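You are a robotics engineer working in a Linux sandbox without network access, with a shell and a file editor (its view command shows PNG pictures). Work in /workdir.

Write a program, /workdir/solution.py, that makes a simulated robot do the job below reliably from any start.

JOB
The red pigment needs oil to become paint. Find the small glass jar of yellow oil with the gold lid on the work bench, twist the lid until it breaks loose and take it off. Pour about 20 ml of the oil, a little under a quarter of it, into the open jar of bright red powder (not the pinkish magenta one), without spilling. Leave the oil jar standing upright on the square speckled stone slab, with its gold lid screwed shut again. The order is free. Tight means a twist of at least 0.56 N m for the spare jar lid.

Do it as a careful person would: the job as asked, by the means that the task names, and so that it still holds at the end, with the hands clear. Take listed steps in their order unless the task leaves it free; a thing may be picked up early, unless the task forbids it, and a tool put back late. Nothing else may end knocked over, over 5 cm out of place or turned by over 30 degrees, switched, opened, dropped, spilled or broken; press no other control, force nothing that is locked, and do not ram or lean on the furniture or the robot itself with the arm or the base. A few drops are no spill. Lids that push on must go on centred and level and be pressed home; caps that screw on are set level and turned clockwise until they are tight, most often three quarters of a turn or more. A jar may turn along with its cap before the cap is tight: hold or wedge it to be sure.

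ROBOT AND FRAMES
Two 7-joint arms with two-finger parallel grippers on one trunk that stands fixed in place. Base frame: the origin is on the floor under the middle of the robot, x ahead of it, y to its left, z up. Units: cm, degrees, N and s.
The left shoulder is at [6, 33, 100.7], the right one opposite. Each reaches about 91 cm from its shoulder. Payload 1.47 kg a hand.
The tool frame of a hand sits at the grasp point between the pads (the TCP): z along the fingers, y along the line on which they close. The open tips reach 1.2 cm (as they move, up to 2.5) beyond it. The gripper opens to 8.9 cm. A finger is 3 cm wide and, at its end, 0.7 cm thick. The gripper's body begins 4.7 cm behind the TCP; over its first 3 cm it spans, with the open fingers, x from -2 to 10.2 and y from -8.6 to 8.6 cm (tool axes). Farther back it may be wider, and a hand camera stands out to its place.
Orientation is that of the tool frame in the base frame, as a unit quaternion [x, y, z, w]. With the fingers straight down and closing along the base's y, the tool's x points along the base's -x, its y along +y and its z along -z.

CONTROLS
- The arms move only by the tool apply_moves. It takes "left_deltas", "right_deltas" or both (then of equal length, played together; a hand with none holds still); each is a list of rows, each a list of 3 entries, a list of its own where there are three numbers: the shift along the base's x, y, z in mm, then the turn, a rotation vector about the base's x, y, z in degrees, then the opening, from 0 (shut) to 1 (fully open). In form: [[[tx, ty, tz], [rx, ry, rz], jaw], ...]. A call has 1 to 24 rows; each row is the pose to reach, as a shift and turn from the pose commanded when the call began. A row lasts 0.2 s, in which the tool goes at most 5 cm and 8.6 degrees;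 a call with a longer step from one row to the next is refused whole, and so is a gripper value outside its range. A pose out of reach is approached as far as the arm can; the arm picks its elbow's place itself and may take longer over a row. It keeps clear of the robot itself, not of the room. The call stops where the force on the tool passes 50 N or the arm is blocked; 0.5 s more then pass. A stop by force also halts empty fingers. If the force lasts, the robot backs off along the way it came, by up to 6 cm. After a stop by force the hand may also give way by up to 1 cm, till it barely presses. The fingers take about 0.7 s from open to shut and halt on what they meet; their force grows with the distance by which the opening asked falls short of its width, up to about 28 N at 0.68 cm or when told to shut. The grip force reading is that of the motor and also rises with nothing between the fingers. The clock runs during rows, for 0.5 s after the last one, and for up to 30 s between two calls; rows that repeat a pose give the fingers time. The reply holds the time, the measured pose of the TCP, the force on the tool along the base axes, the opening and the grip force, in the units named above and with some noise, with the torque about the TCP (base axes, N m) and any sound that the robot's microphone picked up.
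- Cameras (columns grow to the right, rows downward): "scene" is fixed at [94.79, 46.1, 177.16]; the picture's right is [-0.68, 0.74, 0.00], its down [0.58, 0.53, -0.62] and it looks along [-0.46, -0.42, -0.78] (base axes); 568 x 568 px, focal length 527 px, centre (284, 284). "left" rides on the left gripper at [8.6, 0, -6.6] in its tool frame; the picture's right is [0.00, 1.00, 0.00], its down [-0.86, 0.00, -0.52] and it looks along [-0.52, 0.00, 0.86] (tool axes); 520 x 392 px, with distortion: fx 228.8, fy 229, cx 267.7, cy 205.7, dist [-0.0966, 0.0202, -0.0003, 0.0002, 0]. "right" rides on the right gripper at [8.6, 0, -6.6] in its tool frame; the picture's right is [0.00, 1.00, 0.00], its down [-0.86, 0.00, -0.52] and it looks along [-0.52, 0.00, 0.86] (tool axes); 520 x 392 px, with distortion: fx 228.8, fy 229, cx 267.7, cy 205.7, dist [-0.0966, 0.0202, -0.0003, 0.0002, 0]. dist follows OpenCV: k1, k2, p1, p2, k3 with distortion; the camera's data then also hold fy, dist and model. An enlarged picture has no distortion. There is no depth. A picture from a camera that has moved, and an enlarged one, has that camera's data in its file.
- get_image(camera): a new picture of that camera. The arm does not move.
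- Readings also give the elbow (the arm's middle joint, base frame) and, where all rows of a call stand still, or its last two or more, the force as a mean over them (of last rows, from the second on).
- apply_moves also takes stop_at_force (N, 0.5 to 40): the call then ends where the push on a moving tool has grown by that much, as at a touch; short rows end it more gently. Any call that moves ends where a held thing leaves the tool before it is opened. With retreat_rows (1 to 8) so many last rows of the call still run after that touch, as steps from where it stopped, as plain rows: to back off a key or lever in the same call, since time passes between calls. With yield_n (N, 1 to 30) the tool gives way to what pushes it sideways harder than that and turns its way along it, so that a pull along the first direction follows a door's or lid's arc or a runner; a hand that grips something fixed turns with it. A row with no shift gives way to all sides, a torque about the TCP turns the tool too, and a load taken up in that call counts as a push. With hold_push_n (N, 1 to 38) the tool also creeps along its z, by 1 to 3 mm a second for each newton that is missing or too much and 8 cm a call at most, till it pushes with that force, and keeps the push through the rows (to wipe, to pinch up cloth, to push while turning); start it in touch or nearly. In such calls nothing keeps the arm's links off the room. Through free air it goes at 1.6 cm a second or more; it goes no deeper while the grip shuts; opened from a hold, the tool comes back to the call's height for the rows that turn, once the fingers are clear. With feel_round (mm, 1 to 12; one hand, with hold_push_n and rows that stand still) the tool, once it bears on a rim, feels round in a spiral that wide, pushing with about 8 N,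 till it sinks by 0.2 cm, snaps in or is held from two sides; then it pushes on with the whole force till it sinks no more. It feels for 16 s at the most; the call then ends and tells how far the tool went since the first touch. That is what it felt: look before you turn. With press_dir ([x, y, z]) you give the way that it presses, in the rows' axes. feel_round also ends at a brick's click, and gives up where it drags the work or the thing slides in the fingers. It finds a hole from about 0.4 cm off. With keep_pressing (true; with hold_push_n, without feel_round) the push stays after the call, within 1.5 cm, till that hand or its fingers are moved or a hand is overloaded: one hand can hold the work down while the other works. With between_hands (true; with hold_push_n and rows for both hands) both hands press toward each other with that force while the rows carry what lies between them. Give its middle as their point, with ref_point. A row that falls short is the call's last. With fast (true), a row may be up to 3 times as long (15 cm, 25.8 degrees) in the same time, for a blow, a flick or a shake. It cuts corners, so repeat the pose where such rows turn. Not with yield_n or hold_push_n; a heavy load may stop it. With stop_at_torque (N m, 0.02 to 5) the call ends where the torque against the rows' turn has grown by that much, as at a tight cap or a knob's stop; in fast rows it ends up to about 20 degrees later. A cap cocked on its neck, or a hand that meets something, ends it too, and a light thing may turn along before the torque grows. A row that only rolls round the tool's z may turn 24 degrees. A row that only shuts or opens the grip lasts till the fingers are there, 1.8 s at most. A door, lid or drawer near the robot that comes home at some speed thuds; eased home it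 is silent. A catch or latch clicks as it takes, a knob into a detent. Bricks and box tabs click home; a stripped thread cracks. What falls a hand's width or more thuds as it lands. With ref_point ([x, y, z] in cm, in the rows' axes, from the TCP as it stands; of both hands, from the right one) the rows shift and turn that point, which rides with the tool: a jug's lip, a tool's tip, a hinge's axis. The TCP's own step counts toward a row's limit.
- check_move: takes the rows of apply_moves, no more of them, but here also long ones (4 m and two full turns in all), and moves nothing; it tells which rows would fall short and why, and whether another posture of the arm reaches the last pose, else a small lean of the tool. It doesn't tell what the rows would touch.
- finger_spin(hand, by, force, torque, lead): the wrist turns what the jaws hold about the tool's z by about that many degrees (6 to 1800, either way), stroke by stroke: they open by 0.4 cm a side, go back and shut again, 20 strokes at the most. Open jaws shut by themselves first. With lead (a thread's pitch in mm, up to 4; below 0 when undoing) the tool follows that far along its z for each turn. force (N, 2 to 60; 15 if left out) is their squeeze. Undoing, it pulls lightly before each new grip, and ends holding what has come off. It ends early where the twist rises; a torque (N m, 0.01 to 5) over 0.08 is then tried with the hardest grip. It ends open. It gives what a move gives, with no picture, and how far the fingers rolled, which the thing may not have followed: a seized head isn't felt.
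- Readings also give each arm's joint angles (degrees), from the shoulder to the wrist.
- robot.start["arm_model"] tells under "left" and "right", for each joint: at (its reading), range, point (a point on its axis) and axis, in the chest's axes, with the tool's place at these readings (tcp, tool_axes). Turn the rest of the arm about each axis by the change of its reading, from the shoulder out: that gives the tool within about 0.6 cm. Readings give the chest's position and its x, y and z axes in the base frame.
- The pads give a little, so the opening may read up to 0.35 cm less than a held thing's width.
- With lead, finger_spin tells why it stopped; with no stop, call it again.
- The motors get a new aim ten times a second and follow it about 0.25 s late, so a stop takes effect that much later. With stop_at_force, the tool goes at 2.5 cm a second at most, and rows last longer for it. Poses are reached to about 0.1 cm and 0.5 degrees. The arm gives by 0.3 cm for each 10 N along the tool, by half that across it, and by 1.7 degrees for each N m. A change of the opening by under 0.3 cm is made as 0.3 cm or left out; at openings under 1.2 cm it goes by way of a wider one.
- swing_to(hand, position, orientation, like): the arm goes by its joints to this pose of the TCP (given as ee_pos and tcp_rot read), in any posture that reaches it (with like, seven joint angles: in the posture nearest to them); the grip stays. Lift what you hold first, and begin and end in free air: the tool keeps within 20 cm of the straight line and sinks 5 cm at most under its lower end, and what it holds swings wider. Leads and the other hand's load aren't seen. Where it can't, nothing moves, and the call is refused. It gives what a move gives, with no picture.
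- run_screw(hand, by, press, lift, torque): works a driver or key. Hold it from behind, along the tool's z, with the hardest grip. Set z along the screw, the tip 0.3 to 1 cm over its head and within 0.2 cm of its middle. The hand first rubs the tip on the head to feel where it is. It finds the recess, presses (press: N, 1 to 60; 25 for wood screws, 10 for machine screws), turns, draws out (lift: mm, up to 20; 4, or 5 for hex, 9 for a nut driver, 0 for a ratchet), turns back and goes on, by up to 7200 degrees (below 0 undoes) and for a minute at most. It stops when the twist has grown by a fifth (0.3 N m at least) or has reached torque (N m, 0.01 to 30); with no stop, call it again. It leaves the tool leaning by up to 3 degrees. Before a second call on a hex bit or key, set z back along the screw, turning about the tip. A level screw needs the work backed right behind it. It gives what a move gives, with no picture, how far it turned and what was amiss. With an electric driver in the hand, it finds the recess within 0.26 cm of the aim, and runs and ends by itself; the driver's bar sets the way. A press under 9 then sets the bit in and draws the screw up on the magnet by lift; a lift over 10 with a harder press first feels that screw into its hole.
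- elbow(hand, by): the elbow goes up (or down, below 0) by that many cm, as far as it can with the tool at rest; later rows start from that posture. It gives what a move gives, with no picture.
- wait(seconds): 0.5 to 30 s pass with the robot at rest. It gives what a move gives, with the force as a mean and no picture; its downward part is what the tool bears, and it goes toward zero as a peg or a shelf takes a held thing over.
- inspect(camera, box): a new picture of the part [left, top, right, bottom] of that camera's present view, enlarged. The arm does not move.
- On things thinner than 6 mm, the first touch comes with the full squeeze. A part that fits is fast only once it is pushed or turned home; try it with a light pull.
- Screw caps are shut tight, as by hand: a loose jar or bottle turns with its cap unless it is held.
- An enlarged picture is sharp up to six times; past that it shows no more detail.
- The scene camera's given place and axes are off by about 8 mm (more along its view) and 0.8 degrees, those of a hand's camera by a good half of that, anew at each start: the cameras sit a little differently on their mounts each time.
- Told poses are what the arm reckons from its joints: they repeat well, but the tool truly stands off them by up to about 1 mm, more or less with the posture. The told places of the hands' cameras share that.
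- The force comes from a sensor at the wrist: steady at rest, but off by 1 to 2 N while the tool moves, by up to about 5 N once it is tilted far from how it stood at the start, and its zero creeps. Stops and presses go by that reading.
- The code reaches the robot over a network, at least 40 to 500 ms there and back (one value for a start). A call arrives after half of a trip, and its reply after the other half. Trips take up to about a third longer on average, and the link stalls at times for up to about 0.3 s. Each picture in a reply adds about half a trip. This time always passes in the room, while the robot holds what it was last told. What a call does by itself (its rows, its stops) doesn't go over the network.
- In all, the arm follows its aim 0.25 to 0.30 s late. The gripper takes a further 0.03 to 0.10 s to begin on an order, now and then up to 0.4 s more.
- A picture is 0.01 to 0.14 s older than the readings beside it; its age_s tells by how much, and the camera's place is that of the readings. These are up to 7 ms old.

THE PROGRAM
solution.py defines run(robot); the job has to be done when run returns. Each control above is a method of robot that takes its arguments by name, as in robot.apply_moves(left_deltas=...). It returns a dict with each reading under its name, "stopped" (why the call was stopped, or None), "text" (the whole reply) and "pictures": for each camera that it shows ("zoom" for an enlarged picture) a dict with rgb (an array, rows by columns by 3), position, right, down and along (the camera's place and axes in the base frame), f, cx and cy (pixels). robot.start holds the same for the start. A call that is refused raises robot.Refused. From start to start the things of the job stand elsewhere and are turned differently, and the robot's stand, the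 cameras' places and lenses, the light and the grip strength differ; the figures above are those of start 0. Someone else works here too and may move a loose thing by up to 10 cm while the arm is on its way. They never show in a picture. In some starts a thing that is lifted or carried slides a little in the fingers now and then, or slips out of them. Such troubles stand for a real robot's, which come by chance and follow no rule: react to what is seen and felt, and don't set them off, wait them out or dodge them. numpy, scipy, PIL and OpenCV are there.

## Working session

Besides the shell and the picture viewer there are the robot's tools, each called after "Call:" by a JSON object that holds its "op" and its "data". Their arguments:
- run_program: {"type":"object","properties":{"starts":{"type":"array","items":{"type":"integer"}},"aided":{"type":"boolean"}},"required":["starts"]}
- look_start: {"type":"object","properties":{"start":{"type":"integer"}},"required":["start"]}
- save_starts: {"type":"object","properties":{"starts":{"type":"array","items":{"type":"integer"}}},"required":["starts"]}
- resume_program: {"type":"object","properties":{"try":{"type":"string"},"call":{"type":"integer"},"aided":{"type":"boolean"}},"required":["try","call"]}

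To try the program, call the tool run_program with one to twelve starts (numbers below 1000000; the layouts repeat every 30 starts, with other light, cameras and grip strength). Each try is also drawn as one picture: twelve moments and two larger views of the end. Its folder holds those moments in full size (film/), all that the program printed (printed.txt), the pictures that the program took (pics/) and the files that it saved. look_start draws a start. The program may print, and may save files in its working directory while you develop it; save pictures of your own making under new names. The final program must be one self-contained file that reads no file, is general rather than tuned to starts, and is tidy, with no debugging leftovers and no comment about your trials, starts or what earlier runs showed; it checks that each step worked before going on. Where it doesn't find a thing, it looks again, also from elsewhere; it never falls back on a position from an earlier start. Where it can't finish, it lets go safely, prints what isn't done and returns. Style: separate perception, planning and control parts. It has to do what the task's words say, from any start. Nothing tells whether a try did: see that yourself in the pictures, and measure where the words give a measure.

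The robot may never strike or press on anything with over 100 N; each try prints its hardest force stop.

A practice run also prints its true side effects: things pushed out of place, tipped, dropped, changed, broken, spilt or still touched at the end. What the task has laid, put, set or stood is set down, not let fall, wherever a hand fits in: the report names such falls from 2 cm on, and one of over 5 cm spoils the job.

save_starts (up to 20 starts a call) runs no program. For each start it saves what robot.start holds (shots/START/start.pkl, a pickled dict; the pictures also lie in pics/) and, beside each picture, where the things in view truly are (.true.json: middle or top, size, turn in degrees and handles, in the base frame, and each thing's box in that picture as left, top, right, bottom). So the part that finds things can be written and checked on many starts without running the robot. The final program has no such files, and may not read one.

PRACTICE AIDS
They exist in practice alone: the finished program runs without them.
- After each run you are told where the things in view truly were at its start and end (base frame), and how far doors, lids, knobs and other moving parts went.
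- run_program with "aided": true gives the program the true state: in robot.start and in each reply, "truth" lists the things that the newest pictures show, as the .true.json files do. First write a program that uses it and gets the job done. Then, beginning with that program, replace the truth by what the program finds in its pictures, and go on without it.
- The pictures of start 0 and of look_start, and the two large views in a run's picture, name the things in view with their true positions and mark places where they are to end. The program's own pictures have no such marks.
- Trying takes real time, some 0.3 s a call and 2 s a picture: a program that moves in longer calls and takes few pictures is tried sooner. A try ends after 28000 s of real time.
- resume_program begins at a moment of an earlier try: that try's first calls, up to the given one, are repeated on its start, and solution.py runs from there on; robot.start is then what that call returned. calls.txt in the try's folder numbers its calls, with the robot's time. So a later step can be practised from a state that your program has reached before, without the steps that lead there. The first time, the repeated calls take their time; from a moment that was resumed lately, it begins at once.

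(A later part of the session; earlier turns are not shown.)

```bash
cd /workdir; cat src/c_fit.py src/d_plan.py
```

```text
# ======================================================================================
# Perception: exact places from outlines
# ======================================================================================

def gold_edge(colours):
    """Along lines that run outwards over an outline: how sharply gold ends at each step."""
    r, g, b = np.moveaxis(colours, -1, 0)
    return -np.gradient((r + g) / 2 - b, axis=1) * ahead_mean(goldness(colours), -8, -3)


def red_edge(colours):
    r, g, _ = np.moveaxis(colours, -1, 0)
    return -np.gradient(r - g, axis=1) * ahead_mean(redness(colours), -10, -4)


def glass_edge(colours):
    """The outermost of the thin lines that a glass rim shows."""
    slope = np.minimum(abs(np.gradient(colours.mean(-1), axis=1)), 0.08)
    return slope - 1.5 * ahead_mean(slope, 5, 14)


def ahead_mean(lines, first, last):
    """At each step of the lines, the mean over the steps from first to last further out."""
    steps = np.arange(lines.shape[1])[:, None] + np.arange(first, last + 1)
    return lines[:, np.clip(steps, 0, lines.shape[1] - 1)].mean(-1)


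# A body of revolution: its rings (radius, height), the cue for its outline, the least strength
# of that cue, the scatter of the outline in cm, and whether only its far side stands out.
Shape = namedtuple("Shape", "rings edge least scatter far_side")
LID = Shape([(3.015, -0.52), (3.015, 0.28), (2.84, 0.47)], gold_edge, 0.012, 0.0, False)
RIM = Shape([(2.76, -0.22)], glass_edge, 0.008, 0.0, True)
POWDER = Shape([(3.75, 5.0), (3.75, 7.3)], red_edge, 0.012, 0.15, False)

# How far a thing may be from where it is expected: along x, y, z (cm), about x, y (degrees).
STANDING = (2.0, 2.0, 0.04, 0.05, 0.05)
IN_FINGERS = (0.8, 0.1, 1.0, 0.3, 5.0)
ON_NECK = (0.3, 0.3, 0.5, 4.0, 4.0)
FILLED = (3.0, 3.0, 0.4, 0.05, 0.05)

Fit = namedtuple("Fit", "centre axis support")


def outline(camera, shape, centre, axes, count=100):
    """Evenly spaced points of the shape's outline, in its own frame, and their outward normals."""
    angles = np.linspace(0, 2 * np.pi, 90, endpoint=False)
    points = np.vstack([np.column_stack([radius * np.cos(angles), radius * np.sin(angles),
                                         np.full(len(angles), z)]) for radius, z in shape.rings])
    pixels = camera.project(centre + points @ axes.T)
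    hull = cv2.convexHull(pixels.astype(np.float32), returnPoints=False)[:, 0]
    hull = np.append(hull, hull[0])
    sides = np.diff(pixels[hull], axis=0)
    lengths = np.maximum(np.linalg.norm(sides, axis=1), 1e-6)
    way = np.append(0, np.cumsum(lengths))
    stations = np.linspace(0, way[-1], count, endpoint=False)
    chosen = np.column_stack([np.interp(stations, way, column) for column in points[hull].T])
    tangents = (sides / lengths[:, None])[np.searchsorted(way, stations, "right") - 1]
    normals = tangents[:, ::-1] * [1, -1]
    if shape.far_side:
        away = ((centre - camera.origin) @ axes)[:2]
        keep = chosen[:, :2] @ away > -0.35 * shape.rings[0][0] * np.linalg.norm(away)
        chosen, normals = chosen[keep], normals[keep]
    return chosen, normals


def find_edges(colours, shape, pixels, normals, reach):
    """How far out along each normal the outline lies (pixels), and where it was seen at all.

    All points vote on one shift and growth of the outline, so that stray edges are passed over.
    """
    steps = np.arange(-2 * round(1.7 * reach + 8), 2 * round(1.7 * reach + 8) + 1) / 2
    lines = sample(colours, pixels[:, None] + steps[:, None] * normals[:, None])
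    strength = np.nan_to_num(shape.edge(lines))
    rows, middle = np.arange(len(pixels)), len(steps) // 2

    stride = max(reach / 10, 0.5)
    votes = ndimage.maximum_filter1d(np.clip(strength, -4 * shape.least, 4 * shape.least),
                                     2 * round(stride) + 1, axis=1)
    votes = ndimage.uniform_filter1d(votes, 3, axis=1)
    shifts = np.arange(-reach, reach + 1e-6, stride)
    trials = np.stack(np.meshgrid(shifts, shifts, shifts[abs(shifts) <= reach / 2]), -1)
    trials = trials.reshape(-1, 3)
    offsets = np.rint(2 * (trials[:, :2] @ normals.T + trials[:, 2:])).astype(int)
    offsets = np.clip(middle + offsets, 0, len(steps) - 1)
    agreed = offsets[np.argmax(votes[rows, offsets].sum(1))]

    near = abs(np.arange(len(steps)) - agreed[:, None]) <= 3 + 4 * stride
    peak = np.clip(np.argmax(strength * near, axis=1), 1, len(steps) - 2)
    around = np.maximum(strength[rows[:, None], peak[:, None] + [-1, 0, 1]], 1e-9)
    return steps[peak] + around @ [-0.5, 0, 0.5] / around.sum(1), around[:, 1] > shape.least


def solve(residuals, state, mean, covariance, scatter):
    """Robust least squares under a Gaussian prior: the best state and its covariance."""
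    prior = np.linalg.inv(covariance)
    for _ in range(6):
        errors = residuals(state)
        slopes = np.column_stack([(residuals(state + step) - errors) / 1e-4
                                  for step in np.eye(len(state)) * 1e-4])
        spread = max(scatter, 1.5 * np.median(abs(errors)))
        weights = 1 / (spread ** 2 + errors ** 2)
        information = slopes.T @ (weights[:, None] * slopes) + prior
        state = state - np.linalg.solve(information,
                                        slopes.T @ (weights * errors) + prior @ (state - mean))
    return state, np.linalg.inv(information)


class Eye:
    """A hand camera. It learns its seat on the mount from looks at the jar from several sides.

    A fit's state is the mount's shift and turn (6), the thing's shift (3) and tilt (2), and a
    bias of the edges in the picture (1).
    """

    MOUNT_SPREAD = np.array([0.35, 0.35, 0.65, 0.35, 0.35, 0.35])
    WANDER = np.array([0.02, 0.02, 0.02, 0.03, 0.03, 0.03, 0.03, 0.03])

    def __init__(self):
        self.mount = np.zeros(6)
        self.jar = None
        self._covariance = np.diag(np.append(self.MOUNT_SPREAD, [1, 1]) ** 2)

    def forget_jar(self):
        """The jar has been touched: later looks no longer see it at the same place."""
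        self.jar = None

    def jar_pinched(self, tcp, closing):
        """The fingers have shut on the jar and pushed it to the middle between them."""
        if self.jar is not None:
            across = np.append(np.zeros(6), closing[:2])
            keep = np.eye(8) - np.outer(across, across)
            self.jar = self.jar + closing[:2] * (closing[:2] @ (tcp[:2] - self.jar))
            self._covariance = keep @ self._covariance @ keep + np.outer(across, across) * 0.04 ** 2

    def fit(self, picture, shape, centre, axes=np.eye(3), spread=STANDING, reach=1.0):
        """Fit the shape to the picture near its expected centre and axes."""
        mean = np.append(self.mount, np.zeros(6))
        return self._fit(picture, shape, centre, axes, reach, mean, self._prior(spread))[0]

    def locate_jar(self, picture, shape, centre):
        """Fit the lid or rim of the standing jar, and learn from how it fits the earlier looks."""
        mean, prior = np.append(self.mount, np.zeros(6)), self._prior(STANDING)
        fit, state, covariance = self._fit(picture, shape, centre, np.eye(3), 1.2, mean, prior)
        if fit.support < 0.5:
            return None
        if self.jar is not None:
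            mean[6:8] = self.jar - fit.centre[:2]
            prior[:8, :8] = self._covariance + np.diag(self.WANDER ** 2)
            start = np.append(state[:6], np.zeros(6))
            linked = self._fit(picture, shape, at(fit.centre, centre[2]), np.eye(3), 0.2,
                               mean, prior, start)
            surprise = linked[1] - mean
            if surprise @ np.linalg.solve(prior, surprise) < 40 and linked[0].support > 0.5:
                fit, state, covariance = linked
        self.mount, self.jar, self._covariance = state[:6], fit.centre[:2], covariance[:8, :8]
        return fit

    def _prior(self, spread):
        prior = np.diag(np.concatenate([np.zeros(6), spread, [0.3]]) ** 2)
        prior[:6, :6] = self._covariance[:6, :6]
        return prior

    @staticmethod
    def _fit(picture, shape, centre, axes, reach, mean, prior, state=None):
        def placed(state):
            return centre + axes @ state[6:9], axes @ turn([*state[9:11], 0])

        def residuals(state):
            middle, turned = placed(state)
            pixels = Camera(picture, state[:6]).project(middle + points[seen] @ turned.T)
            return ((pixels - edges[seen]) * normals[seen]).sum(1) + state[11] - 0.25

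        colours = cv2.GaussianBlur(balanced(picture), (0, 0), 0.6)
        state = mean if state is None else state
        for share in (1, 0.3, 0.1):
            camera, (middle, turned) = Camera(picture, state[:6]), placed(state)
            scale = camera.pixels_per_cm(middle)
            points, normals = outline(camera, shape, middle, turned)
            pixels = camera.project(middle + points @ turned.T)
            offsets, seen = find_edges(colours, shape, pixels, normals,
                                       min(max(reach * share * scale, 2), 60))
            if seen.sum() < 12:
                return Fit(centre, axes[:, 2], 0.0), mean, prior
            edges = pixels + offsets[:, None] * normals
            scatter = 0.5 + shape.scatter * scale
            state, covariance = solve(residuals, state, mean, prior, scatter)
        middle, turned = placed(state)
        support = np.sum(abs(residuals(state)) < 2 * scatter) / len(points)
        return Fit(middle, turned[:, 2], float(support)), state, covariance


def oil_level(picture, mount, jar):
    """The oil's height over the foot of the standing open jar, or None.

    It is read where the oil meets the far wall, which shows through the mouth.
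    """
    camera = Camera(picture, mount)
    heights = np.arange(5.6, 1.2, -0.01)
    far = azimuth_of(at(jar, 0) - camera.origin)
    wall = np.array([at(jar, BENCH_Z) + JAR_BORE * heading(far + side)
                     for side in np.linspace(-22, 22, 23)])
    lines = sample(balanced(picture), camera.project(wall[:, None] + heights[:, None] * UP))
    blue = ndimage.gaussian_filter1d(np.nan_to_num(np.median(lines[..., 2], axis=0)), 1.5)[None]
    step = (ahead_mean(blue, -45, -12) - ahead_mean(blue, 12, 45))[0]
    rough = int(np.argmax(step))
    near = abs(np.arange(len(heights)) - rough) < 20
    if step[rough] < 0.25:
        return None
    return float(heights[np.argmin(np.gradient(blue[0]) * near)])


# ======================================================================================
# Planning
# ======================================================================================

SHOULDER = {"left": np.array([6.0, 33.0]), "right": np.array([6.0, -33.0])}
PARKED = {"left": (36.0, 28.0, 122.0), "right": (34.0, -30.0, 122.0)}
LOOKOUTS = [{"left": (44.0, 30.0, 126.0), "right": (44.0, -30.0, 126.0)},
            {"left": (54.0, 16.0, 124.0), "right": (54.0, -22.0, 124.0)},
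            {"left": (34.0, 42.0, 128.0), "right": (34.0, -44.0, 128.0)}]

# Joint angles near which the arms stay clear of their limits in each kind of grasp.
HOLD_POSTURE = [15, 0, 0, 150, 118, 62, -150]
LID_POSTURE = [30, 15, 0, 75, 0, 88, 100]

TOP_PITCH, TOP_GRASP_HEIGHT = 75.0, 6.1             # carrying the shut jar from above
HOLD_PITCH, HOLD_HEIGHT, HOLD_SHORT = 8.0, 4.7, 0.8  # holding it from the side
LID_GRASP_ABOVE = 1.55                              # the TCP over the middle of the lid

# Where both hands can work on the jar, and from which sides the holder can come.
WORK_X, WORK_Y, WORK_AZIMUTHS = (42, 52), (-6, 6), (50, 55, 60, 65, 70)

Station = namedtuple("Station", "place azimuth")


def top_posture(name, azimuth):
    return [azimuth if name == "right" else -azimuth, 15, 0, 80, 0, 60, 0]


def shortfall(distances, wanted):
    return float(np.mean(np.maximum(wanted - distances, 0) ** 2))


def station_cost(station, clutter, slab):
    """How badly things crowd the jar and the holder's way to it; 0 if all is free."""
    way = station.place - np.outer(np.arange(0, 35, 3), heading(station.azimuth)[:2])
    cost = shortfall(clutter.to_tall(way).min(), 12.5)
    cost += shortfall(clutter.to_anything(station.place), 7)
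    return cost + (0 if slab is None else shortfall(slab.outside(station.place), 8))


def choose_station(jar, clutter, slab):
    """The best place to open the jar: where it stands, if that will do."""
    places = [np.array([x, y], float) for x in range(WORK_X[0], WORK_X[1] + 1, 2)
              for y in range(WORK_Y[0], WORK_Y[1] + 1, 2)]
    middle = np.mean(places, 0)
    if np.all(abs(jar - middle) < np.ptp(places, axis=0) / 2 + 1):
        places.append(jar)

    def cost(station):
        return (2 * station_cost(station, clutter, slab) + gap(station.place, middle)
                + 0.2 * abs(station.azimuth - 63) + (0 if station.place is jar else 12))
    return min((Station(place, azimuth) for place in places for azimuth in WORK_AZIMUTHS), key=cost)


def choose_top_azimuth(name, jar, clutter):
    """The way to turn the hand over the jar so that its open fingers clear the neighbours."""
    straight = azimuth_of(jar - SHOULDER[name])

    def cost(twist):
        flanks = jar + np.outer([-7.5, -5, 5, 7.5], heading(straight + twist + 90)[:2])
        return shortfall(clutter.to_tall(flanks).min(), 3.5) + abs(twist) / 30
    return straight + min(range(-60, 61, 15), key=cost)


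def carry_route(start, goal, clutter):
    """Places about 2 cm apart along a short way that keeps the hand clear of tall things."""
    def through(via):
        return np.vstack([np.linspace(a, b, int(gap(a, b) / 2) + 2)[1:]
                          for a, b in ((start, via), (via, goal))])

    def cost(via):
        crowding = np.maximum(9 - clutter.to_tall(through(via)), 0)
        return gap(start, via) + gap(via, goal) + np.sum(crowding ** 2)

    vias = [via for via in PLAN[::7, ::7].reshape(-1, 2)
            if gap(start, via) + gap(via, goal) < gap(start, goal) + 30]
    vias = [via for via, free in zip(vias, clutter.to_anything(vias)) if free > 3]
    return through(min([(start + goal) / 2] + vias, key=cost))


def slab_goal(slab):
    """The slab's middle, or a little nearer where that is a long reach for the left arm."""
    outwards = slab.centre - SHOULDER["left"]
    distance = np.linalg.norm(outwards)
    return slab.centre - outwards / distance * np.clip(distance - 72, 0, 4)


def holder_pose(jar, azimuth):
    """The holder's TCP and axes when it grips the standing jar."""
    return (at(jar, BENCH_Z + HOLD_HEIGHT) - HOLD_SHORT * heading(azimuth),
            tool_axes(azimuth, HOLD_PITCH))


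def level_left(tilt):
    """The level (upright) of the oil that stays in the jar when it is held at this tilt."""
    floor, lip_z, lip_radius, bulge, step = 0.45, 8.5, 2.45, 0.2, 0.02
    z, x = np.meshgrid(np.arange(floor + step / 2, lip_z, step), np.arange(-3.1, 3.1, step))
    radius = np.interp(z, [6.2, 6.8, 7.25], [JAR_BORE, 2.85, lip_radius])
    chord = 2 * np.sqrt(np.maximum(radius ** 2 - x ** 2, 0))
    cos, sin, _ = heading(tilt)
    below = z * cos - x * sin < lip_z * cos - lip_radius * sin + bulge
    return floor + np.sum(chord * below) * step ** 2 / ML_PER_CM


def tilt_for(level):
    """The tilt at which the oil runs out down to this level."""
    tilts = np.arange(90, 45, -2.5)
    return float(np.interp(level, [level_left(tilt) for tilt in tilts], tilts))


class Pour:
    """Poses of the holder that tip the jar about the hand's line, with its lip over the red jar."""

    LOOK_TILT, LOOK_RAISE = 45.0, 7.0

    def __init__(self, red_jar, azimuth, mouth):
        """mouth is the middle of the oil jar's mouth in the holder's tool frame."""
        self.red_jar, self.azimuth, self.mouth = red_jar, azimuth, mouth

    def pose(self, tilt, raised=0.0, back=0.0):
        ahead, pouring = heading(self.azimuth), heading(self.azimuth - 90)
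        upright = tool_axes(self.azimuth, HOLD_PITCH)
        axes = turn(ahead * tilt) @ upright
        lip = self.mouth + upright.T @ pouring * 2.6
        clearance = 4.2 + 0.12 * max(66 - tilt, 0) + raised
        aim = at(self.red_jar, BENCH_Z + RED_HEIGHT + clearance) - 0.7 * pouring - back * ahead
        return aim - axes @ lip, axes

    def path(self, first, last, rows):
        """Poses from one (tilt, raised, back) to another."""
        return [self.pose(*stage) for stage in np.linspace(first, last, rows + 1)[1:]]
```

```bash
cd /workdir; cat src/e_hand.py
```

```text
# ======================================================================================
# Control: the hands
# ======================================================================================

class Unfinished(Exception):
    """A step could not be done."""


class Link:
    """The robot, with its latest readings."""

    def __init__(self, robot):
        self.robot, self.readings = robot, robot.start

    def call(self, control, **arguments):
        try:
            reply = getattr(self.robot, control)(**arguments)
        except self.robot.Refused as refusal:
            raise Unfinished(f"{control} was refused: {refusal}") from refusal
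        if "left_ee_pos" in reply:
            self.readings = reply
        return reply

    def picture(self, camera):
        return self.call("get_image", camera=camera)["pictures"][camera]

    def wait(self, seconds):
        self.call("wait", seconds=seconds)


class Hand:
    """One arm with its gripper and camera."""

    def __init__(self, link, name):
        self.link, self.name, self.eye = link, name, Eye()
        self.opening = 1.0

    def _read(self, what):
        return np.array(self.link.readings[f"{self.name}_{what}"], float)

    @property
    def position(self):
        return self._read("ee_pos")

    @property
    def axes(self):
        return Rotation.from_quat(self._read("tcp_rot")).as_matrix()

    @property
    def width(self):
        return float(self._read("grip_width"))

    @property
    def twist(self):
        """The torque on the tool about the vertical."""
        return float(self._read("wrist_torque")[2])

    def look(self):
        return self.link.picture(self.name)

    def zoom(self, picture, point, radius):
        """An enlarged picture of what lies within the radius of a point in the picture."""
        camera = Camera(picture, self.eye.mount)
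        size = np.array(picture["rgb"].shape[1::-1])
        half = size / 2 * min(2 * radius * camera.pixels_per_cm(point) / size[1], 1)
        middle = np.clip(camera.project(point), half, size - half)
        box = [int(edge) for edge in (*(middle - half), *(middle + half))]
        return self.link.call("inspect", camera=self.name, box=box)["pictures"]["zoom"]

    def _rows(self, poses):
        position, axes = self.position, self.axes
        return {f"{self.name}_deltas": [
            [((p - position) * 10).tolist(), rotation_vector(a @ axes.T).tolist(), self.opening]
            for p, a in poses]}

    def reaches(self, poses):
        return "fall short" not in self.link.call("check_move", **self._rows(poses))["text"]

    def try_follow(self, poses, **options):
        """Run through the poses, one row each. Returns why the hand stopped short, or None."""
        for first in range(0, len(poses), 24):
            reply = self.link.call("apply_moves", **self._rows(poses[first:first + 24]), **options)
            if reply["stopped"]:
                return reply["stopped"]
        position, axes = poses[-1]
        astray = np.linalg.norm(rotation_vector(axes @ self.axes.T))
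        if "hold_push_n" not in options and (np.linalg.norm(position - self.position) > 1.5
                                             or astray > 6):
            return "the pose is out of reach"
        return None

    def follow(self, poses, **options):
        reason = self.try_follow(poses, **options)
        if reason:
            raise Unfinished(f"the {self.name} hand stopped short: {reason}")

    def line(self, position=None, axes=None, step=3.0, turn_step=7.0):
        """Poses along the straight way from here to a pose."""
        shift = np.zeros(3) if position is None else position - self.position
        swivel = np.zeros(3) if axes is None else rotation_vector(axes @ self.axes.T)
        rows = int(np.ceil(max(np.linalg.norm(shift) / step, np.linalg.norm(swivel) / turn_step, 1)))
        return [(self.position + shift * k / rows, turn(swivel * k / rows) @ self.axes)
                for k in range(1, rows + 1)]

    def move(self, position=None, axes=None, step=3.0):
        self.follow(self.line(position, axes, step))

    def rise(self, height):
        self.move(self.position + height * UP)

    def feel(self, position, axes=None, force=5.0, step=0.5):
        """Go slowly towards a pose. Returns whether the hand met something on the way."""
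        return bool(self.try_follow(self.line(position, axes, step), stop_at_force=force))

    def settle(self, position, axes):
        """Go to a pose and correct what the first move leaves over."""
        for _ in range(3):
            self.move(position, axes, step=1.5)
            if (np.linalg.norm(position - self.position) < 0.05
                    and np.linalg.norm(rotation_vector(axes @ self.axes.T)) < 0.35):
                break

    def swing(self, position, axes, posture):
        reply = self.link.call("swing_to", hand=self.name, position=position.tolist(),
                               orientation=Rotation.from_matrix(axes).as_quat().tolist(),
                               like=[float(angle) for angle in posture])
        if reply["stopped"]:
            raise Unfinished(f"the {self.name} arm was stopped: {reply['stopped']}")

    def grip(self, opening):
        self.opening = opening
        self.try_follow(self.line())

    def park(self):
        if self.position[2] < 112:
            self.move(at(self.position, 112))
        self.move(np.array(PARKED[self.name]))

    def level_frame(self):
        """Upright axes whose y is the line on which the fingers close."""
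        closing = heading(azimuth_of(self.axes[:, 1]))
        return np.column_stack([np.cross(closing, UP), closing, UP])
```

```bash
cd /workdir; cat src/f_job.py; cat dev/spy.py
```

```text
# ======================================================================================
# Control: what stands where
# ======================================================================================

class Bench:
    """What is known of the things on the bench, renewed by looking."""

    def __init__(self, link, hands):
        self.link, self.hands = link, hands
        self.jar = self.red_jar = self.slab = self.clutter = None
        self.sights = []
        self._not_the_jar = np.zeros(PLAN.shape[:2], bool)

    def look(self):
        """Take a picture with each camera and note where the red jar and the slab are now."""
        self.sights = [Sight(self.link.picture("scene"))]
        self.sights += [Sight(hand.look(), hand.eye.mount) for hand in self.hands]
        self.note_slab(self.sights)
        red_jar = None
        if self.red_jar is not None:
            red_jar = find_red_jar(self.sights, around(self.red_jar, 14))
        if red_jar is None:
            red_jar = find_red_jar(self.sights)
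        if red_jar is not None:
            self.red_jar = red_jar

    def note_slab(self, sights):
        slab = find_slab(sights, True if self.slab is None else around(self.slab.centre, 14))
        if slab is not None:
            self.slab = slab

    def note_jar(self):
        """Look for the lid of the shut jar in the latest pictures; whether it was found."""
        near = [] if self.jar is None else [around(self.jar, 14)]
        for where in near + [True]:
            for foot in (BENCH_Z, SLAB_Z):
                jar = find_lid(self.sights, foot + LID_HEIGHT, where & ~self._not_the_jar)
                if jar is not None:
                    self.jar = jar
                    return True
        return False

    def rule_out(self, place):
        self._not_the_jar |= around(place, 2.5)

    def note_clutter(self):
        self.clutter = Clutter(self.sights, self.jar, self.red_jar)

    def search(self):
        """Look, from several places if need be, till all three things have been seen."""
        seen_jar = False
        for lookout in [None] + LOOKOUTS:
            if lookout:
                for hand in self.hands:
                    hand.park()
                for hand in self.hands:
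                    hand.swing(np.array(lookout[hand.name]), tool_axes(0, 50),
                               top_posture(hand.name, 0))
            self.look()
            seen_jar = self.note_jar() or seen_jar
            if seen_jar and self.red_jar is not None and self.slab is not None:
                break
        if not seen_jar:
            raise Unfinished("the oil jar was not found")
        self.note_clutter()

    def top_under(self, place):
        """The height of the surface at a place."""
        return SLAB_Z if self.slab is not None and self.slab.outside(place) < 0 else BENCH_Z

    def even_under(self, place):
        """Whether the jar would stand wholly on the slab or wholly on bare bench there."""
        outside = np.inf if self.slab is None else self.slab.outside(place)
        if outside < 0:
            return outside < -JAR_RADIUS - 1
        return min(outside - 1, self.clutter.to_anything(place)[0]) > JAR_RADIUS + 0.5


# ======================================================================================
# Control: carrying the shut jar
# ======================================================================================

class Carrier:
    """Moves the shut jar, gripped from above and kept close over the bench."""

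    def __init__(self, hand, bench):
        self.hand, self.bench = hand, bench
        self.lid = None         # the lid's middle in the tool frame while the jar is held

    def bring(self, goal, arrived):
        """Carry the jar to goal() till arrived() holds; ends with the open hand over the jar."""
        self.hand.eye.forget_jar()
        self._go_over_jar(swing=True)
        for _ in range(8):
            if not self._see_jar():
                self.hand.park()
                self.bench.search()
                self._go_over_jar(swing=True)
            elif arrived():
                return
            elif self._grasp():
                self._carry(goal)
                self.set_down()
                self._go_over_jar()
        raise Unfinished("the oil jar could not be carried to its place")

    def _axes(self):
        azimuth = choose_top_azimuth(self.hand.name, self.bench.jar, self.bench.clutter)
        return azimuth, tool_axes(azimuth, TOP_PITCH)

    def _go_over_jar(self, swing=False):
        azimuth, axes = self._axes()
        over = at(self.bench.jar, BENCH_Z + 26)
        if swing:
            self.hand.swing(over, axes, top_posture(self.hand.name, azimuth))
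        else:
            self.hand.move(over, axes)

    def _see_jar(self):
        """Make sure from above where the jar is, and go after it if it has been moved."""
        bench, hand = self.bench, self.hand
        for _ in range(3):
            expected = bench.jar
            bench.look()
            if not bench.note_jar():
                return False
            bench.note_clutter()
            if gap(bench.jar, expected) > 5:
                self._go_over_jar()
                continue
            picture = hand.look()
            lid = at(bench.jar, bench.top_under(bench.jar) + LID_HEIGHT)
            loose = hand.eye.fit(picture, LID, lid, spread=(2, 2, 6, 0.05, 0.05), reach=2)
            if loose.support < 0.5 or abs(loose.centre[2] - lid[2]) > 3:
                bench.rule_out(bench.jar)
                return False
            return self._locate(picture)
        return False

    def _locate(self, picture):
        bench = self.bench
        lid = at(bench.jar, bench.top_under(bench.jar) + LID_HEIGHT)
        fit = self.hand.eye.locate_jar(picture, LID, lid)
        if fit:
            bench.jar = fit.centre[:2]
        return fit is not None

    def _grasp(self):
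        """Close in on the jar, looking on the way, and grip it; whether it is held."""
        bench, hand = self.bench, self.hand
        azimuth, axes = self._axes()
        foot = bench.top_under(bench.jar)
        for twist, height in ((35, 17.0), (0, 12.0)):
            expected = bench.jar
            hand.move(at(expected, foot + height), turn(UP * twist) @ axes)
            if not self._locate(hand.look()) or gap(bench.jar, expected) > 1.5:
                self._go_over_jar()
                return False
        hand.move(at(bench.jar, foot + 12))
        if not hand.feel(at(bench.jar, foot + TOP_GRASP_HEIGHT), axes, step=1):
            hand.grip(0)
            if abs(hand.width - 2 * JAR_RADIUS) < 0.45:
                hand.eye.jar_pinched(hand.position, hand.axes[:, 1])
                self._locate(hand.look())
                self.lid = hand.axes.T @ (at(bench.jar, foot + LID_HEIGHT) - hand.position)
                return True
            hand.grip(1)
        hand.rise(8)
        self._go_over_jar()
        return False

    def _lid_in_base(self):
        return self.hand.position + self.hand.axes @ self.lid

    def _slid(self, picture):
        """See how the jar hangs in the fingers; whether it has slid or is gone."""
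        hand = self.hand
        if hand.width < 5:
            self.lid = None
            return True
        expected = self._lid_in_base()
        fits = [hand.eye.fit(picture, LID, expected - drop * UP, hand.level_frame(), IN_FINGERS)
                for drop in (0, 1.5, 3)]
        fit = max(fits, key=lambda fit: fit.support)
        if fit.support < 0.35:
            return True
        if expected[2] - fit.centre[2] < 0.6 and lean(fit.axis) < 10:
            return False
        self.lid = hand.axes.T @ (fit.centre - hand.position)
        return True

    def _go(self, places, foot, **options):
        """Take the jar along the places with its foot at this height; why it stopped, or None."""
        hand = self.hand
        axes, poses = hand.axes, []
        outwards = azimuth_of(hand.position[:2] - SHOULDER[hand.name])
        for place in places:
            turned = turn(UP * (azimuth_of(place - SHOULDER[hand.name]) - outwards)) @ axes
            poses.append((at(place, foot + LID_HEIGHT) - turned @ self.lid, turned))
        return hand.try_follow(poses, **options)

    def _carry(self, goal):
        """Carry in short legs, with a look after each; ends early where the jar slides."""
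        bench, hand = self.bench, self.hand
        passed, target, route = [bench.jar], None, []
        for _ in range(30):
            if target is None or gap(goal(), target) > 3:
                target = goal()
                route = carry_route(passed[-1], target, bench.clutter)
            if not len(route):
                return
            leg, route = route[:5], route[5:]
            by_slab = bench.slab is not None and bench.slab.outside([passed[-1], *leg]).min() < 7
            foot = SLAB_Z + 1.3 if by_slab else BENCH_Z + 1.8
            rise = foot + LID_HEIGHT - self._lid_in_base()[2]
            stopped = abs(rise) > 0.4 and hand.try_follow(hand.line(hand.position + rise * UP, step=1))
            stopped = stopped or self._go(leg, foot, **({"stop_at_force": 6} if by_slab else {}))
            picture = hand.look()
            bench.jar = hand.position[:2]
            if self._slid(picture) or stopped:
                self._seek_even_ground(passed, foot)
                return
            passed += list(leg)
            bench.note_slab([Sight(picture, hand.eye.mount), Sight(self._scene())])

    def _scene(self):
        return self.hand.link.picture("scene")

    def _seek_even_ground(self, passed, foot):
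        """Go back along the way, if need be, to where the jar can be set down."""
        if self.lid is None or self.bench.even_under(self.bench.jar):
            return
        place = next((place for place in passed[::-1] if self.bench.even_under(place)), passed[0])
        self.hand.feel(self.hand.position + (foot + LID_HEIGHT - self._lid_in_base()[2]) * UP)
        here = self._lid_in_base()[:2]
        self._go(np.linspace(here, place, int(gap(here, place) / 2) + 2), foot, stop_at_force=8)

    def set_down(self):
        """Lower the jar till it stands, let go and rise."""
        hand = self.hand
        if self.lid is not None:
            lid = self._lid_in_base()
            self.bench.jar = lid[:2]
            down = lid[2] - LID_HEIGHT - BENCH_Z + 1
            hand.feel(hand.position - down * UP, force=3, step=0.25)
        self.lid = None
        hand.grip(1)
        hand.eye.forget_jar()
        hand.rise(10)


# ======================================================================================
# Control: holding the jar and pouring
# ======================================================================================

class Holder:
    """The hand that holds the jar from the side, reads its level and pours."""

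    def __init__(self, hand, bench):
        self.hand, self.bench = hand, bench
        self.azimuth = None
        self.jar = None         # where the jar stands, as this hand sees it
        self.mouth = None       # the middle of the jar's mouth in the tool frame
        self.engaged = False    # whether the fingers are round the jar
        self.pour = None        # the plan of the pour while the jar is aloft

    def take_hold(self, station):
        """Come up to the shut jar, looking on the way, and grip it; whether it is held."""
        hand, bench = self.hand, self.bench
        self.azimuth, self.jar = station.azimuth, bench.jar
        ahead = heading(self.azimuth)
        position, axes = holder_pose(self.jar, self.azimuth)
        hand.swing(position - 12 * ahead + 15 * UP, axes, HOLD_POSTURE)
        crowding = station_cost(station, bench.clutter, bench.slab)
        bench.look()
        bench.note_clutter()
        if not self._locate(LID) or station_cost(station, bench.clutter, bench.slab) > crowding + 9:
            return False
        self.engaged = True
        for short in (12, 6, 0):
            position = holder_pose(self.jar, self.azimuth)[0] - short * ahead
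            if hand.feel(position, axes, force=6, step=1.5) or not self._locate(LID):
                self.withdraw()
                return False
        if self._close(LID):
            return True
        self.withdraw()
        return False

    def _locate(self, shape, picture=None):
        height = LID_HEIGHT if shape is LID else JAR_HEIGHT
        fit = self.hand.eye.locate_jar(picture or self.hand.look(), shape,
                                       at(self.jar, BENCH_Z + height))
        if fit is None or gap(fit.centre, self.jar) > 2:
            return False
        self.jar = fit.centre[:2]
        return True

    def _close(self, shape):
        hand = self.hand
        hand.settle(*holder_pose(self.jar, self.azimuth))
        hand.grip(0)
        if abs(hand.width - 2 * JAR_RADIUS) > 0.45:
            return False
        hand.eye.jar_pinched(hand.position, hand.axes[:, 1])
        if not self._locate(shape, None if shape is LID else self._rim_picture()):
            return False
        self.mouth = hand.axes.T @ (at(self.jar, BENCH_Z + JAR_HEIGHT) - hand.position)
        return True

    def _rim_picture(self):
        return self.hand.zoom(self.hand.look(), at(self.jar, BENCH_Z + JAR_HEIGHT - 0.7), 3.3)

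    def read_level(self):
        """Let the open jar stand free, read its level through the mouth and grip it anew."""
        hand, levels = self.hand, []
        hand.grip(1)
        hand.eye.forget_jar()
        for raised in (0, 3, 5):
            position, axes = holder_pose(self.jar, self.azimuth)
            hand.move(at(hand.position, position[2] + raised), axes)
            picture = self._rim_picture()
            if self._locate(RIM, picture) and raised:
                levels.append(oil_level(picture, hand.eye.mount, self.jar))
        position, axes = holder_pose(self.jar, self.azimuth)
        hand.move(at(position, hand.position[2]))
        if hand.feel(position, axes, step=1) or not self._close(RIM):
            raise Unfinished("the open jar could not be gripped again")
        levels = [level for level in levels if level is not None]
        return float(np.mean(levels)) if levels else None

    def _jar_is_firm(self):
        """See how the open jar sits in the fingers; whether it is fit to pour from."""
        hand = self.hand
        if abs(hand.width - 2 * JAR_RADIUS) > 0.45:
            return False
        frame = hand.axes @ tool_axes(0, HOLD_PITCH).T
        expected = hand.position + hand.axes @ self.mouth
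        fit = hand.eye.fit(hand.look(), RIM, expected, frame, IN_FINGERS, reach=1.2)
        if fit.support < 0.4 or np.linalg.norm(fit.centre - expected) > 1.2:
            return False
        if self.pour:
            self.pour.mouth = hand.axes.T @ (fit.centre - hand.position)
        return True

    def pour_down_to(self, level, target):
        """Pour from the present level to the target level, and stand the jar back on the bench.
< truncated lines 348-465 >
...ef _axes(self, roll):
        return tool_axes(self.holder.azimuth + roll, 90)

    def _holds_lid(self):
        return abs(self.hand.width - 6.1) < 0.4

    def _lid_in_hand(self):
        """The lid's middle and axis in the tool frame."""
        hand = self.hand
        expected = hand.position - LID_GRASP_ABOVE * UP
        fit = hand.eye.fit(hand.look(), LID, expected, hand.level_frame(), IN_FINGERS, reach=1.2)
        if fit.support < 0.5:
            raise Unfinished("the lid could not be made out in the fingers")
        return hand.axes.T @ (fit.centre - hand.position) - self.bias, hand.axes.T @ fit.axis

    def find_lid(self):
        """Look at the lid from three sides, which also shows where this hand's camera sits."""
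        hand, lid_z = self.hand, BENCH_Z + LID_HEIGHT
        hand.eye.forget_jar()
        hand.swing(self._jar(lid_z + 14), self._axes(0), LID_POSTURE)
        for roll, height in ((0, 14), (self.STROKE, 7), (-self.STROKE, 5)):
            hand.move(self._jar(lid_z + height), self._axes(roll))
            fit = hand.eye.locate_jar(hand.look(), LID, self._jar(lid_z))
            if fit is None:
                raise Unfinished("the lid could not be made out from above")
            self.offset = fit.centre[:2] - self.holder.jar

    def _grip_lid(self, lid, roll):
        hand, position = self.hand, lid + LID_GRASP_ABOVE * UP
        hand.grip(self.LOOSE_OPENING)
        hand.move(at(position, max(hand.position[2], position[2])), self._axes(roll))
        if hand.position[2] > position[2] + 1 and hand.feel(position):
            raise Unfinished("something is in the way of the fingers at the lid")
        hand.settle(position, self._axes(roll))
        hand.grip(0)
        if not self._holds_lid():
            raise Unfinished("the fingers did not close on the lid")

    def _turn(self, angle, **options):
        """Turn the lid about the jar's axis, following the thread; why it stopped, or None."""
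        hand, axis = self.hand, self._jar(self.hand.position[2])
        arm = hand.position - axis
        poses = [(axis + turn(UP * a) @ arm + UP * self.THREAD_PITCH * a / 360, turn(UP * a) @ hand.axes)
                 for a in np.linspace(0, angle, 25)[1:]]
        return hand.try_follow(poses, **options)

    def unscrew(self):
        """Turn the lid stroke by stroke till a light pull lifts it off."""
        hand, lid_z = self.hand, BENCH_Z + LID_HEIGHT
        for stroke in range(6):
            self._grip_lid(self._jar(lid_z + (0.25 if stroke else 0)), -self.STROKE)
            if stroke == 0 and not self.bias.any():
                self.bias = self._lid_in_hand()[0] - hand.axes.T @ (self._jar(lid_z) - hand.position)
            if self._turn(2 * self.STROKE + 4):
                continue
            if not hand.feel(hand.position + 1.5 * UP, force=4, step=0.15) and self._holds_lid():
                self.has_lid = True
                hand.move(self._jar(lid_z + 5), self._axes(0))
                return
        raise Unfinished("the lid did not come off")

    def stand_aside(self):
        beyond = self._jar(BENCH_Z + 17) + 5 * heading(self.holder.azimuth)
        self.hand.move(beyond)
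        self.hand.move(beyond + [-4.5, 14, 0])

    def _seat(self):
        """Set the lid level on the neck; whether it has sunk over the rim."""
        hand, lid_z = self.hand, BENCH_Z + LID_HEIGHT
        hand.move(self._jar(lid_z + 4.5), self._axes(self.STROKE))
        for attempt in range(3):
            middle, axis = self._lid_in_hand()
            axes = self._axes(self.STROKE)
            axes = turn(np.degrees(np.cross(axes @ axis, UP))) @ axes
            hand.settle(self._jar(lid_z + 1.4) - axes @ middle, axes)
            hand.feel(hand.position - 1.6 * UP, force=4, step=0.12)
            if (hand.position + hand.axes @ middle)[2] > lid_z + 0.55:
                hand.try_follow(hand.line() * 3, hold_push_n=6, feel_round=4)
            if (hand.position + hand.axes @ middle)[2] < lid_z + 0.55:
                return True
            hand.rise(2.5)
        return False

    def _tighten(self):
        """Turn the lid clockwise stroke by stroke; whether it came to a firm stop."""
        hand = self.hand
        for _ in range(8):
            stopped = self._turn(-2 * self.STROKE, hold_push_n=5, stop_at_torque=self.TORQUE)
            loaded = hand.twist
            hand.grip(self.LOOSE_OPENING)
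            self.has_lid = False
            if stopped and abs(loaded - hand.twist) > TIGHT_NM + 0.05:
                return True
            self._grip_lid(self._jar(BENCH_Z + LID_HEIGHT + 0.15), self.STROKE)
        return False

    def screw_on(self):
        """Screw the lid tight and check it; a lid that sits askew is taken off and set anew."""
        hand, lid_z = self.hand, BENCH_Z + LID_HEIGHT
        hand.move(self._jar(BENCH_Z + 17) + 5 * heading(self.holder.azimuth), self._axes(0))
        for _ in range(3):
            if not self._holds_lid():
                raise Unfinished("the lid has been dropped")
            if not self._seat():
                raise Unfinished("the lid did not go over the jar's rim")
            tight = self._tighten()
            hand.grip(1)
            hand.move(at(hand.position, lid_z + 5))
            hand.move(self._jar(lid_z + 8), self._axes(0))
            if tight and self.holder.lid_is_home():
                hand.rise(10)
                return
            self.unscrew()
        raise Unfinished("the lid could not be screwed tight")


# ======================================================================================
# The job
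# ======================================================================================

class Job:
    def __init__(self, robot):
        link = Link(robot)
        self.left, self.right = Hand(link, "left"), Hand(link, "right")
        self.bench = Bench(link, (self.left, self.right))
        self.holder = Holder(self.right, self.bench)
        self.capper = Capper(self.left, self.holder)
        self.carrier = None
        self.undone = ["take the lid off", "pour the oil", "screw the lid shut",
                       "stand the jar on the slab"]

    def do(self):
        self.bench.search()
        self.hold_jar()
        self.capper.find_lid()
        self.capper.unscrew()
        self.capper.stand_aside()
        self.undone.remove("take the lid off")
        self.dose()
        self.capper.screw_on()
        self.undone.remove("screw the lid shut")
        self.holder.withdraw()
        self.put_on_slab()
        self.undone.remove("stand the jar on the slab")

    def station(self):
        return choose_station(self.bench.jar, self.bench.clutter, self.bench.slab)

    def hold_jar(self):
        """Bring the jar to where both hands can work on it, and hold it there."""
        bench = self.bench
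        for _ in range(4):
            if self.station().place is not bench.jar:
                near, other = (self.right, self.left) if bench.jar[1] < -3 else (self.left, self.right)
                other.park()
                goal = self.station().place
                self.carrier = Carrier(near, bench)
                self.carrier.bring(lambda: goal, lambda: gap(bench.jar, goal) < 1.5)
            self.left.park()
            azimuth = min(WORK_AZIMUTHS, key=lambda azimuth: 0.1 * abs(azimuth - 63) + station_cost(
                Station(bench.jar, azimuth), bench.clutter, bench.slab))
            if self.holder.take_hold(Station(bench.jar, azimuth)):
                return
            bench.search()
        raise Unfinished("the oil jar could not be taken hold of")

    def dose(self):
        """Pour, read how far the level has sunk, and add what is missing."""
        holder = self.holder
        first = level = holder.read_level()
        target = first - (DOSE_ML - 0.5) / ML_PER_CM
        for _ in range(5):
            self.bench.look()
            holder.pour_down_to(level, target)
            before, level = level, holder.read_level()
            poured = (first - level) * ML_PER_CM
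            print(f"poured {poured:.1f} ml")
            if poured > DOSE_ML - 2:
                self.undone.remove("pour the oil")
                return
            if before - level > 0.05:
                target -= (DOSE_ML - poured) / ML_PER_CM

    def put_on_slab(self):
        bench = self.bench
        bench.jar = self.holder.jar
        self.right.move(self.right.position + [-3, -8, 6])
        self.carrier = Carrier(self.left, bench)
        self.carrier.bring(lambda: slab_goal(bench.slab),
                           lambda: bench.slab.outside(bench.jar) < -JAR_RADIUS - 2)


def run(robot):
    job = Job(robot)
    try:
        job.do()
    except Unfinished as trouble:
        print(f"Stopped: {trouble}.")
    if job.undone:
        print("Not done: " + "; ".join(job.undone) + ".")
"""Development wrapper: logs calls and compares estimates with the truth; the program itself never sees the truth."""
import sys, pickle, contextlib, traceback, functools, time
import numpy as np
import prog
np.set_printoptions(precision=2,suppress=True,linewidth=220)
class Spy:
    def __init__(s,robot):
        s.r=robot; s.Refused=robot.Refused; s.known={}; s.n=0; s.last=robot.start; s.saved=[]; s.rel={}; s.hook=None; s.tag=''
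        s.note(robot.start); s.start={k:v for k,v in robot.start.items() if k!='truth'}
    def note(s,r):
        for t in r.get('truth') or []:
            o=s.known.get(t['name'])
            if o and np.linalg.norm(np.array(o['centre'])-t['centre'])>.75:
                held='spare' in t['name'] and min(s.last['left_grip_width'],s.last['right_grip_width'])<7.2
                if not held: print('  MOVED',s.n,s.last['time_s'],t['name'],o['centre'],t['centre'])
            s.known[t['name']]=t
    def __getattr__(s,name):
        def f(**k):
            if s.hook: k=s.hook(s,name,k) or k
            r=getattr(s.r,name)(**k); s.n+=1
            if 'left_ee_pos' in r: s.last=r
            if r.get('stopped'): print('    STOP',s.n,name,r['stopped'][:130])
            std=('time_s','left_','right_','chest','stopped in','taken','every row')
            ex=[l[:200] for l in r['text'].split('\n') if l and not l.startswith(std) and 'joints allow' not in l and 'times; it has' not in l]
            if ex: print('    ',s.n,name,ex)
            s.note(r)
            if 'left_ee_pos' in r and s.known:
                for h in ('left','right'):
                    if not 5<r[h+'_grip_width']<6.9: s.rel.pop(h,None); continue
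                    p=np.array(r[h+'_ee_pos']); R=prog.Rotation.from_quat(r[h+'_tcp_rot']).as_matrix()
                    n='spare jar lid' if R[2,2]<-.98 else 'spare jar'
                    if not any(t['name']==n for t in r.get('truth') or []): continue
                    v=R.T@(np.array(s.known[n]['centre'])-p)
                    if h in s.rel and np.linalg.norm(v-s.rel[h])>.25: print('  SLIDE',s.n,r['time_s'],h,n,v-s.rel[h],'tilt',s.known[n]['tilt'],'w',r[h+'_grip_width'],'z',s.known[n]['foot_top_z']); s.rel[h]=v
                    s.rel.setdefault(h,v)
            for c,p in r.get('pictures',{}).items():
                s.saved.append(dict(pic=p,cam=k.get('camera'),tag=s.tag,n=s.n,known=dict(s.known),last={a:b for a,b in s.last.items() if a not in('pictures','truth','text')}))
            return {a:b for a,b in r.items() if a!='truth'}
        return f
    def T(s,n): return np.array(s.known[n]['centre']) if n in s.known else np.full(3,np.nan)
def watch(spy):
    def wrap(cls,name,after=None):
        f=getattr(cls,name); f=getattr(f,'__wrapped__',f)
        @functools.wraps(f)
        def g(self,*a,**k):
            old=spy.tag; spy.tag=name
            if after is None: print(f'[{spy.n} t={spy.last["time_s"]}] {cls.__name__}.{name}',*[x for x in a if not isinstance(x,dict) and not callable(x)])
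            try: r=f(self,*a,**k)
            finally: spy.tag=old
            if after: 
                m=after(self,r,*a,**k)
                if m: print(f'  [{spy.n}] {name}',m)
            elif r is not None: print(f'  [{spy.n}] {name} ->',r)
            return r
        setattr(cls,name,g)
    def fit(self,r,pic,shape,*a,**k):
        if r is None: return 'None'
        L=spy.known.get('spare jar'); 
        ref=spy.T('spare jar lid') if shape is prog.LID else spy.T('red pigment jar')*[1,1,0]+[0,0,86] if shape is prog.POWDER else spy.T('spare jar')+r.axis*4.3
        return f"{'lid' if shape is prog.LID else 'red' if shape is prog.POWDER else 'rim'} in {spy.tag} at {r.centre} err {r.centre-ref} lean {prog.lean(r.axis):.1f} sup {r.support:.2f}"
    wrap(prog.Eye,'fit',fit); wrap(prog.Eye,'locate_jar',lambda self,r,*a,**k: fit(self,r,*a,**k)+f' m {self.mount}')
    def look(self,r):
        e=lambda a,n: 'None' if a is None else '%.1f'%prog.gap(a,spy.T(n))
        return f"red {e(self.red_jar,'red pigment jar')} slab {e(self.slab and self.slab.centre,'granite grinding slab')}"
    wrap(prog.Bench,'look',look)
    for cls in (prog.Carrier,prog.Holder,prog.Capper,prog.Job,prog.Bench):
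        for n in ('search','bring','_grasp','_carry','set_down','_seek_even_ground','take_hold','read_level','pour_down_to','_aim','_tip','stand_jar','lid_is_home','withdraw','find_lid','unscrew','stand_aside','_seat','_tighten','screw_on','_turn','fetch_lid','let_go'):
            if hasattr(cls,n): wrap(cls,n)
    for cls,n in ((prog.Carrier,'_see_jar'),(prog.Carrier,'_slid'),(prog.Holder,'_close'),(prog.Holder,'_jar_is_firm'),(prog.Holder,'_see_red_jar'),(prog.Capper,'_lid_in_hand')):
        if hasattr(cls,n): wrap(cls,n,lambda *a,**k: None)
    def grip(self,r,o):
        l=spy.last; h=self.name; t=spy.known.get('spare jar lid',{})
        return f"{h} {o} p {self.position} w {self.width} g {l[h+'_grasp_force']} F {l[h+'_force']} T {l[h+'_wrist_torque']} J {np.round(l[h+'_joint angles']).astype(int)} lid {t.get('centre')} {t.get('yaw')} {t.get('tilt')}"
    wrap(prog.Hand,'grip',grip)
    wrap(prog.Link,'wait',lambda self,r,s: f"{s} tilt {prog.lean(prog.Rotation.from_quat(spy.last['right_tcp_rot']).as_matrix()@prog.tool_axes(0,8).T@prog.UP):.2f} J {np.round(spy.last['right_joint angles']).astype(int)}")
    lv=getattr(prog.oil_level,'__wrapped__',prog.oil_level)
    @functools.wraps(lv)
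    def level(*a): r=lv(*a); print('  level',r); return r
    prog.oil_level=level
def main(robot,body=None,hook=None,keep=True):
    with open('log.txt','w') as f, contextlib.redirect_stdout(f):
        spy=Spy(robot); spy.hook=hook; watch(spy); t=time.time()
        try: (body or prog.run)(spy)
        except Exception: traceback.print_exc(file=f)
        print('END calls',spy.n,'sim',spy.last['time_s'],'real %.0f'%(time.time()-t),'pics',len(spy.saved))
        if keep: pickle.dump(dict(shots=spy.saved),open('shots.pkl','wb'))
    print(*[l[:150] for l in open('log.txt') if l.startswith(('Stopped','Not done','poured','Poured','Traceback','END','  MOVED'))][:12],sep='')
```

```bash
cd /workdir; sed -n 345,468p src/f_job.py; ls runs/014_start4; head -150 runs/014_start4/calls.txt | tail -30 | cut -c1-220
```

```text
    def pour_down_to(self, level, target):
        """Pour from the present level to the target level, and stand the jar back on the bench.

        It comes back without pouring if the jar slides in the fingers on the way.
        """
        self.pour = Pour(self.bench.red_jar, self.azimuth, self.mouth)
        self.hand.try_follow(self.hand.line(self.hand.position + 2 * UP, step=0.7))
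        if self._jar_is_firm():
            self.hand.move(at(self.hand.position, BENCH_Z + 22), step=2.5)
            if self._aim():
                self._tip(tilt_for(level), tilt_for(target))
        self.stand_jar()

    def _aim(self):
        """Bring the half-tipped jar over the red jar's mouth; whether it is ready to pour."""
        hand, pour = self.hand, self.pour
        look = (pour.LOOK_TILT, pour.LOOK_RAISE + 1, 6)
        ready = (pour.LOOK_TILT, pour.LOOK_RAISE, 0)
        self._choose_pour_azimuth(look)
        hand.move(*pour.pose(0, 4, look[2]), step=2.5)
        hand.follow(pour.path((0, 4, look[2]), look, 8))
        for sidestep in (0, 0, 0, 8, -8, 0, 0):
            hand.move(pour.pose(*look)[0] + sidestep * heading(pour.azimuth + 90))
            red_jar = self._see_red_jar(14, 0.45)
            if red_jar is None:
                self.bench.look()
                pour.red_jar = self.bench.red_jar
                continue
            moved, pour.red_jar = gap(red_jar, pour.red_jar), red_jar
            self.bench.red_jar = red_jar
            if moved > 2.5 or sidestep:
                continue
            hand.move(*pour.pose(*ready))
            red_jar = self._see_red_jar(5, 0.2)
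            if red_jar is not None and gap(red_jar, pour.red_jar) < 1.5:
                return self._jar_is_firm()
        raise Unfinished("the red jar's mouth could not be made out")

    def _choose_pour_azimuth(self, look):
        pour = self.pour
        for twist in (0, -15, 15, -30, 30, -45):
            pour.azimuth = self.azimuth + twist
            if self.hand.reaches([pour.pose(0, 4, look[2]), pour.pose(*look), pour.pose(60),
                                  pour.pose(80)]):
                return
        raise Unfinished("the red jar is out of reach")

    def _see_red_jar(self, radius, support):
        picture, eye = self.hand.look(), self.hand.eye
        rough = find_red_jar([Sight(picture, eye.mount)], around(self.pour.red_jar, radius))
        if rough is None:
            return None
        fit = eye.fit(picture, POWDER, at(rough, BENCH_Z), spread=FILLED, reach=2.5)
        return fit.centre[:2] if fit.support > support else None

    def _tilt(self):
        return lean(self.hand.axes @ tool_axes(0, HOLD_PITCH).T @ UP)

    def _tip(self, onset, tilt):
        """Tip slowly past the tilt where the oil starts to run, let it drain, and tip back."""
        hand, pour = self.hand, self.pour
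        brink = min(onset, tilt) - 4
        hand.follow(pour.path((pour.LOOK_TILT, pour.LOOK_RAISE, 0), (brink, 0, 0), 8))
        hand.follow(pour.path((brink, 0, 0), (tilt - 1, 0, 0), int(tilt - brink) + 1))
        for _ in range(2):
            if tilt - self._tilt() > 0.1:
                hand.follow([pour.pose(tilt)])
        hand.link.wait(6)
        hand.follow(pour.path((tilt, 0, 0), (pour.LOOK_TILT, 1, 0), 6))
        hand.link.wait(1.5)

    def stand_jar(self):
        """Right the jar, bring it back over its place and lower it till it stands."""
        hand, pour = self.hand, self.pour
        position, axes = holder_pose(self.jar, self.azimuth)
        if self._tilt() > 10:
            hand.move(at(hand.position, max(hand.position[2], pour.pose(0, 4)[0][2])))
            hand.move(axes=tool_axes(pour.azimuth, HOLD_PITCH))
        if gap(hand.position, position) > 1:
            hand.move(at(position, hand.position[2]), axes, step=2.5)
        if hand.position[2] > position[2] + 5:
            hand.move(position + 4.5 * UP, axes, step=2.5)
        hand.feel(position - 0.3 * UP, axes, force=3, step=0.25)
        self.pour = None

    def lid_is_home(self):
        """Whether the lid sits level and all the way down on the jar."""
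        home = at(self.jar, BENCH_Z + LID_HEIGHT)
        fit = self.hand.eye.fit(self.hand.look(), LID, home, spread=ON_NECK)
        return fit.support > 0.5 and fit.centre[2] - home[2] < 0.2 and lean(fit.axis) < 3

    def withdraw(self):
        self.hand.grip(1)
        self.hand.move(self.hand.position - 10 * heading(self.azimuth) + UP)
        self.hand.rise(18)
        self.engaged = False


# ======================================================================================
# Control: the lid
# ======================================================================================

class Capper:
    """The hand that unscrews the lid of the held jar, keeps it and screws it on again."""

    STROKE = 50.0           # degrees to either side; more would bring it to the holder's camera
    THREAD_PITCH = 1.35
    LOOSE_OPENING = 0.84
    TORQUE = TIGHT_NM + 0.22

    def __init__(self, hand, holder):
        self.hand, self.holder = hand, holder
        self.offset = np.zeros(2)   # the jar's place for this hand less that for the holder
        self.bias = np.zeros(3)     # what a fit of the lid between the fingers is off by
        self.has_lid = False

    def _jar(self, z):
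        return at(self.holder.jar + self.offset, z)

    def _axes(self, roll):
        return tool_axes(self.holder.azimuth + roll, 90)

    def _holds_lid(self):
calls.txt
film
film.png
log.txt
pics
printed.txt
shots.pkl
solution.py
121 153.1 s apply_moves
122 153.2 s get_image
123 153.4 s inspect
124 154.3 s apply_moves
125 154.4 s get_image
126 154.6 s inspect
127 155.6 s apply_moves
128 158.3 s apply_moves
129 159.1 s apply_moves
130 160.9 s apply_moves
131 161.0 s get_image
132 161.2 s inspect
133 163.0 s apply_moves
134 165.2 s apply_moves
135 165.3 s get_image
136 166.3 s apply_moves
137 167.2 s apply_moves
138 168.0 s apply_moves
139 170.9 s apply_moves
140 177.4 s apply_moves
141 178.4 s apply_moves
142 179.3 s apply_moves
143 182.8 s apply_moves
144 183.6 s apply_moves
145 184.5 s apply_moves
146 185.3 s apply_moves
147 186.9 s apply_moves
148 189.2 s apply_moves
149 190.3 s apply_moves
150 191.1 s apply_moves
```

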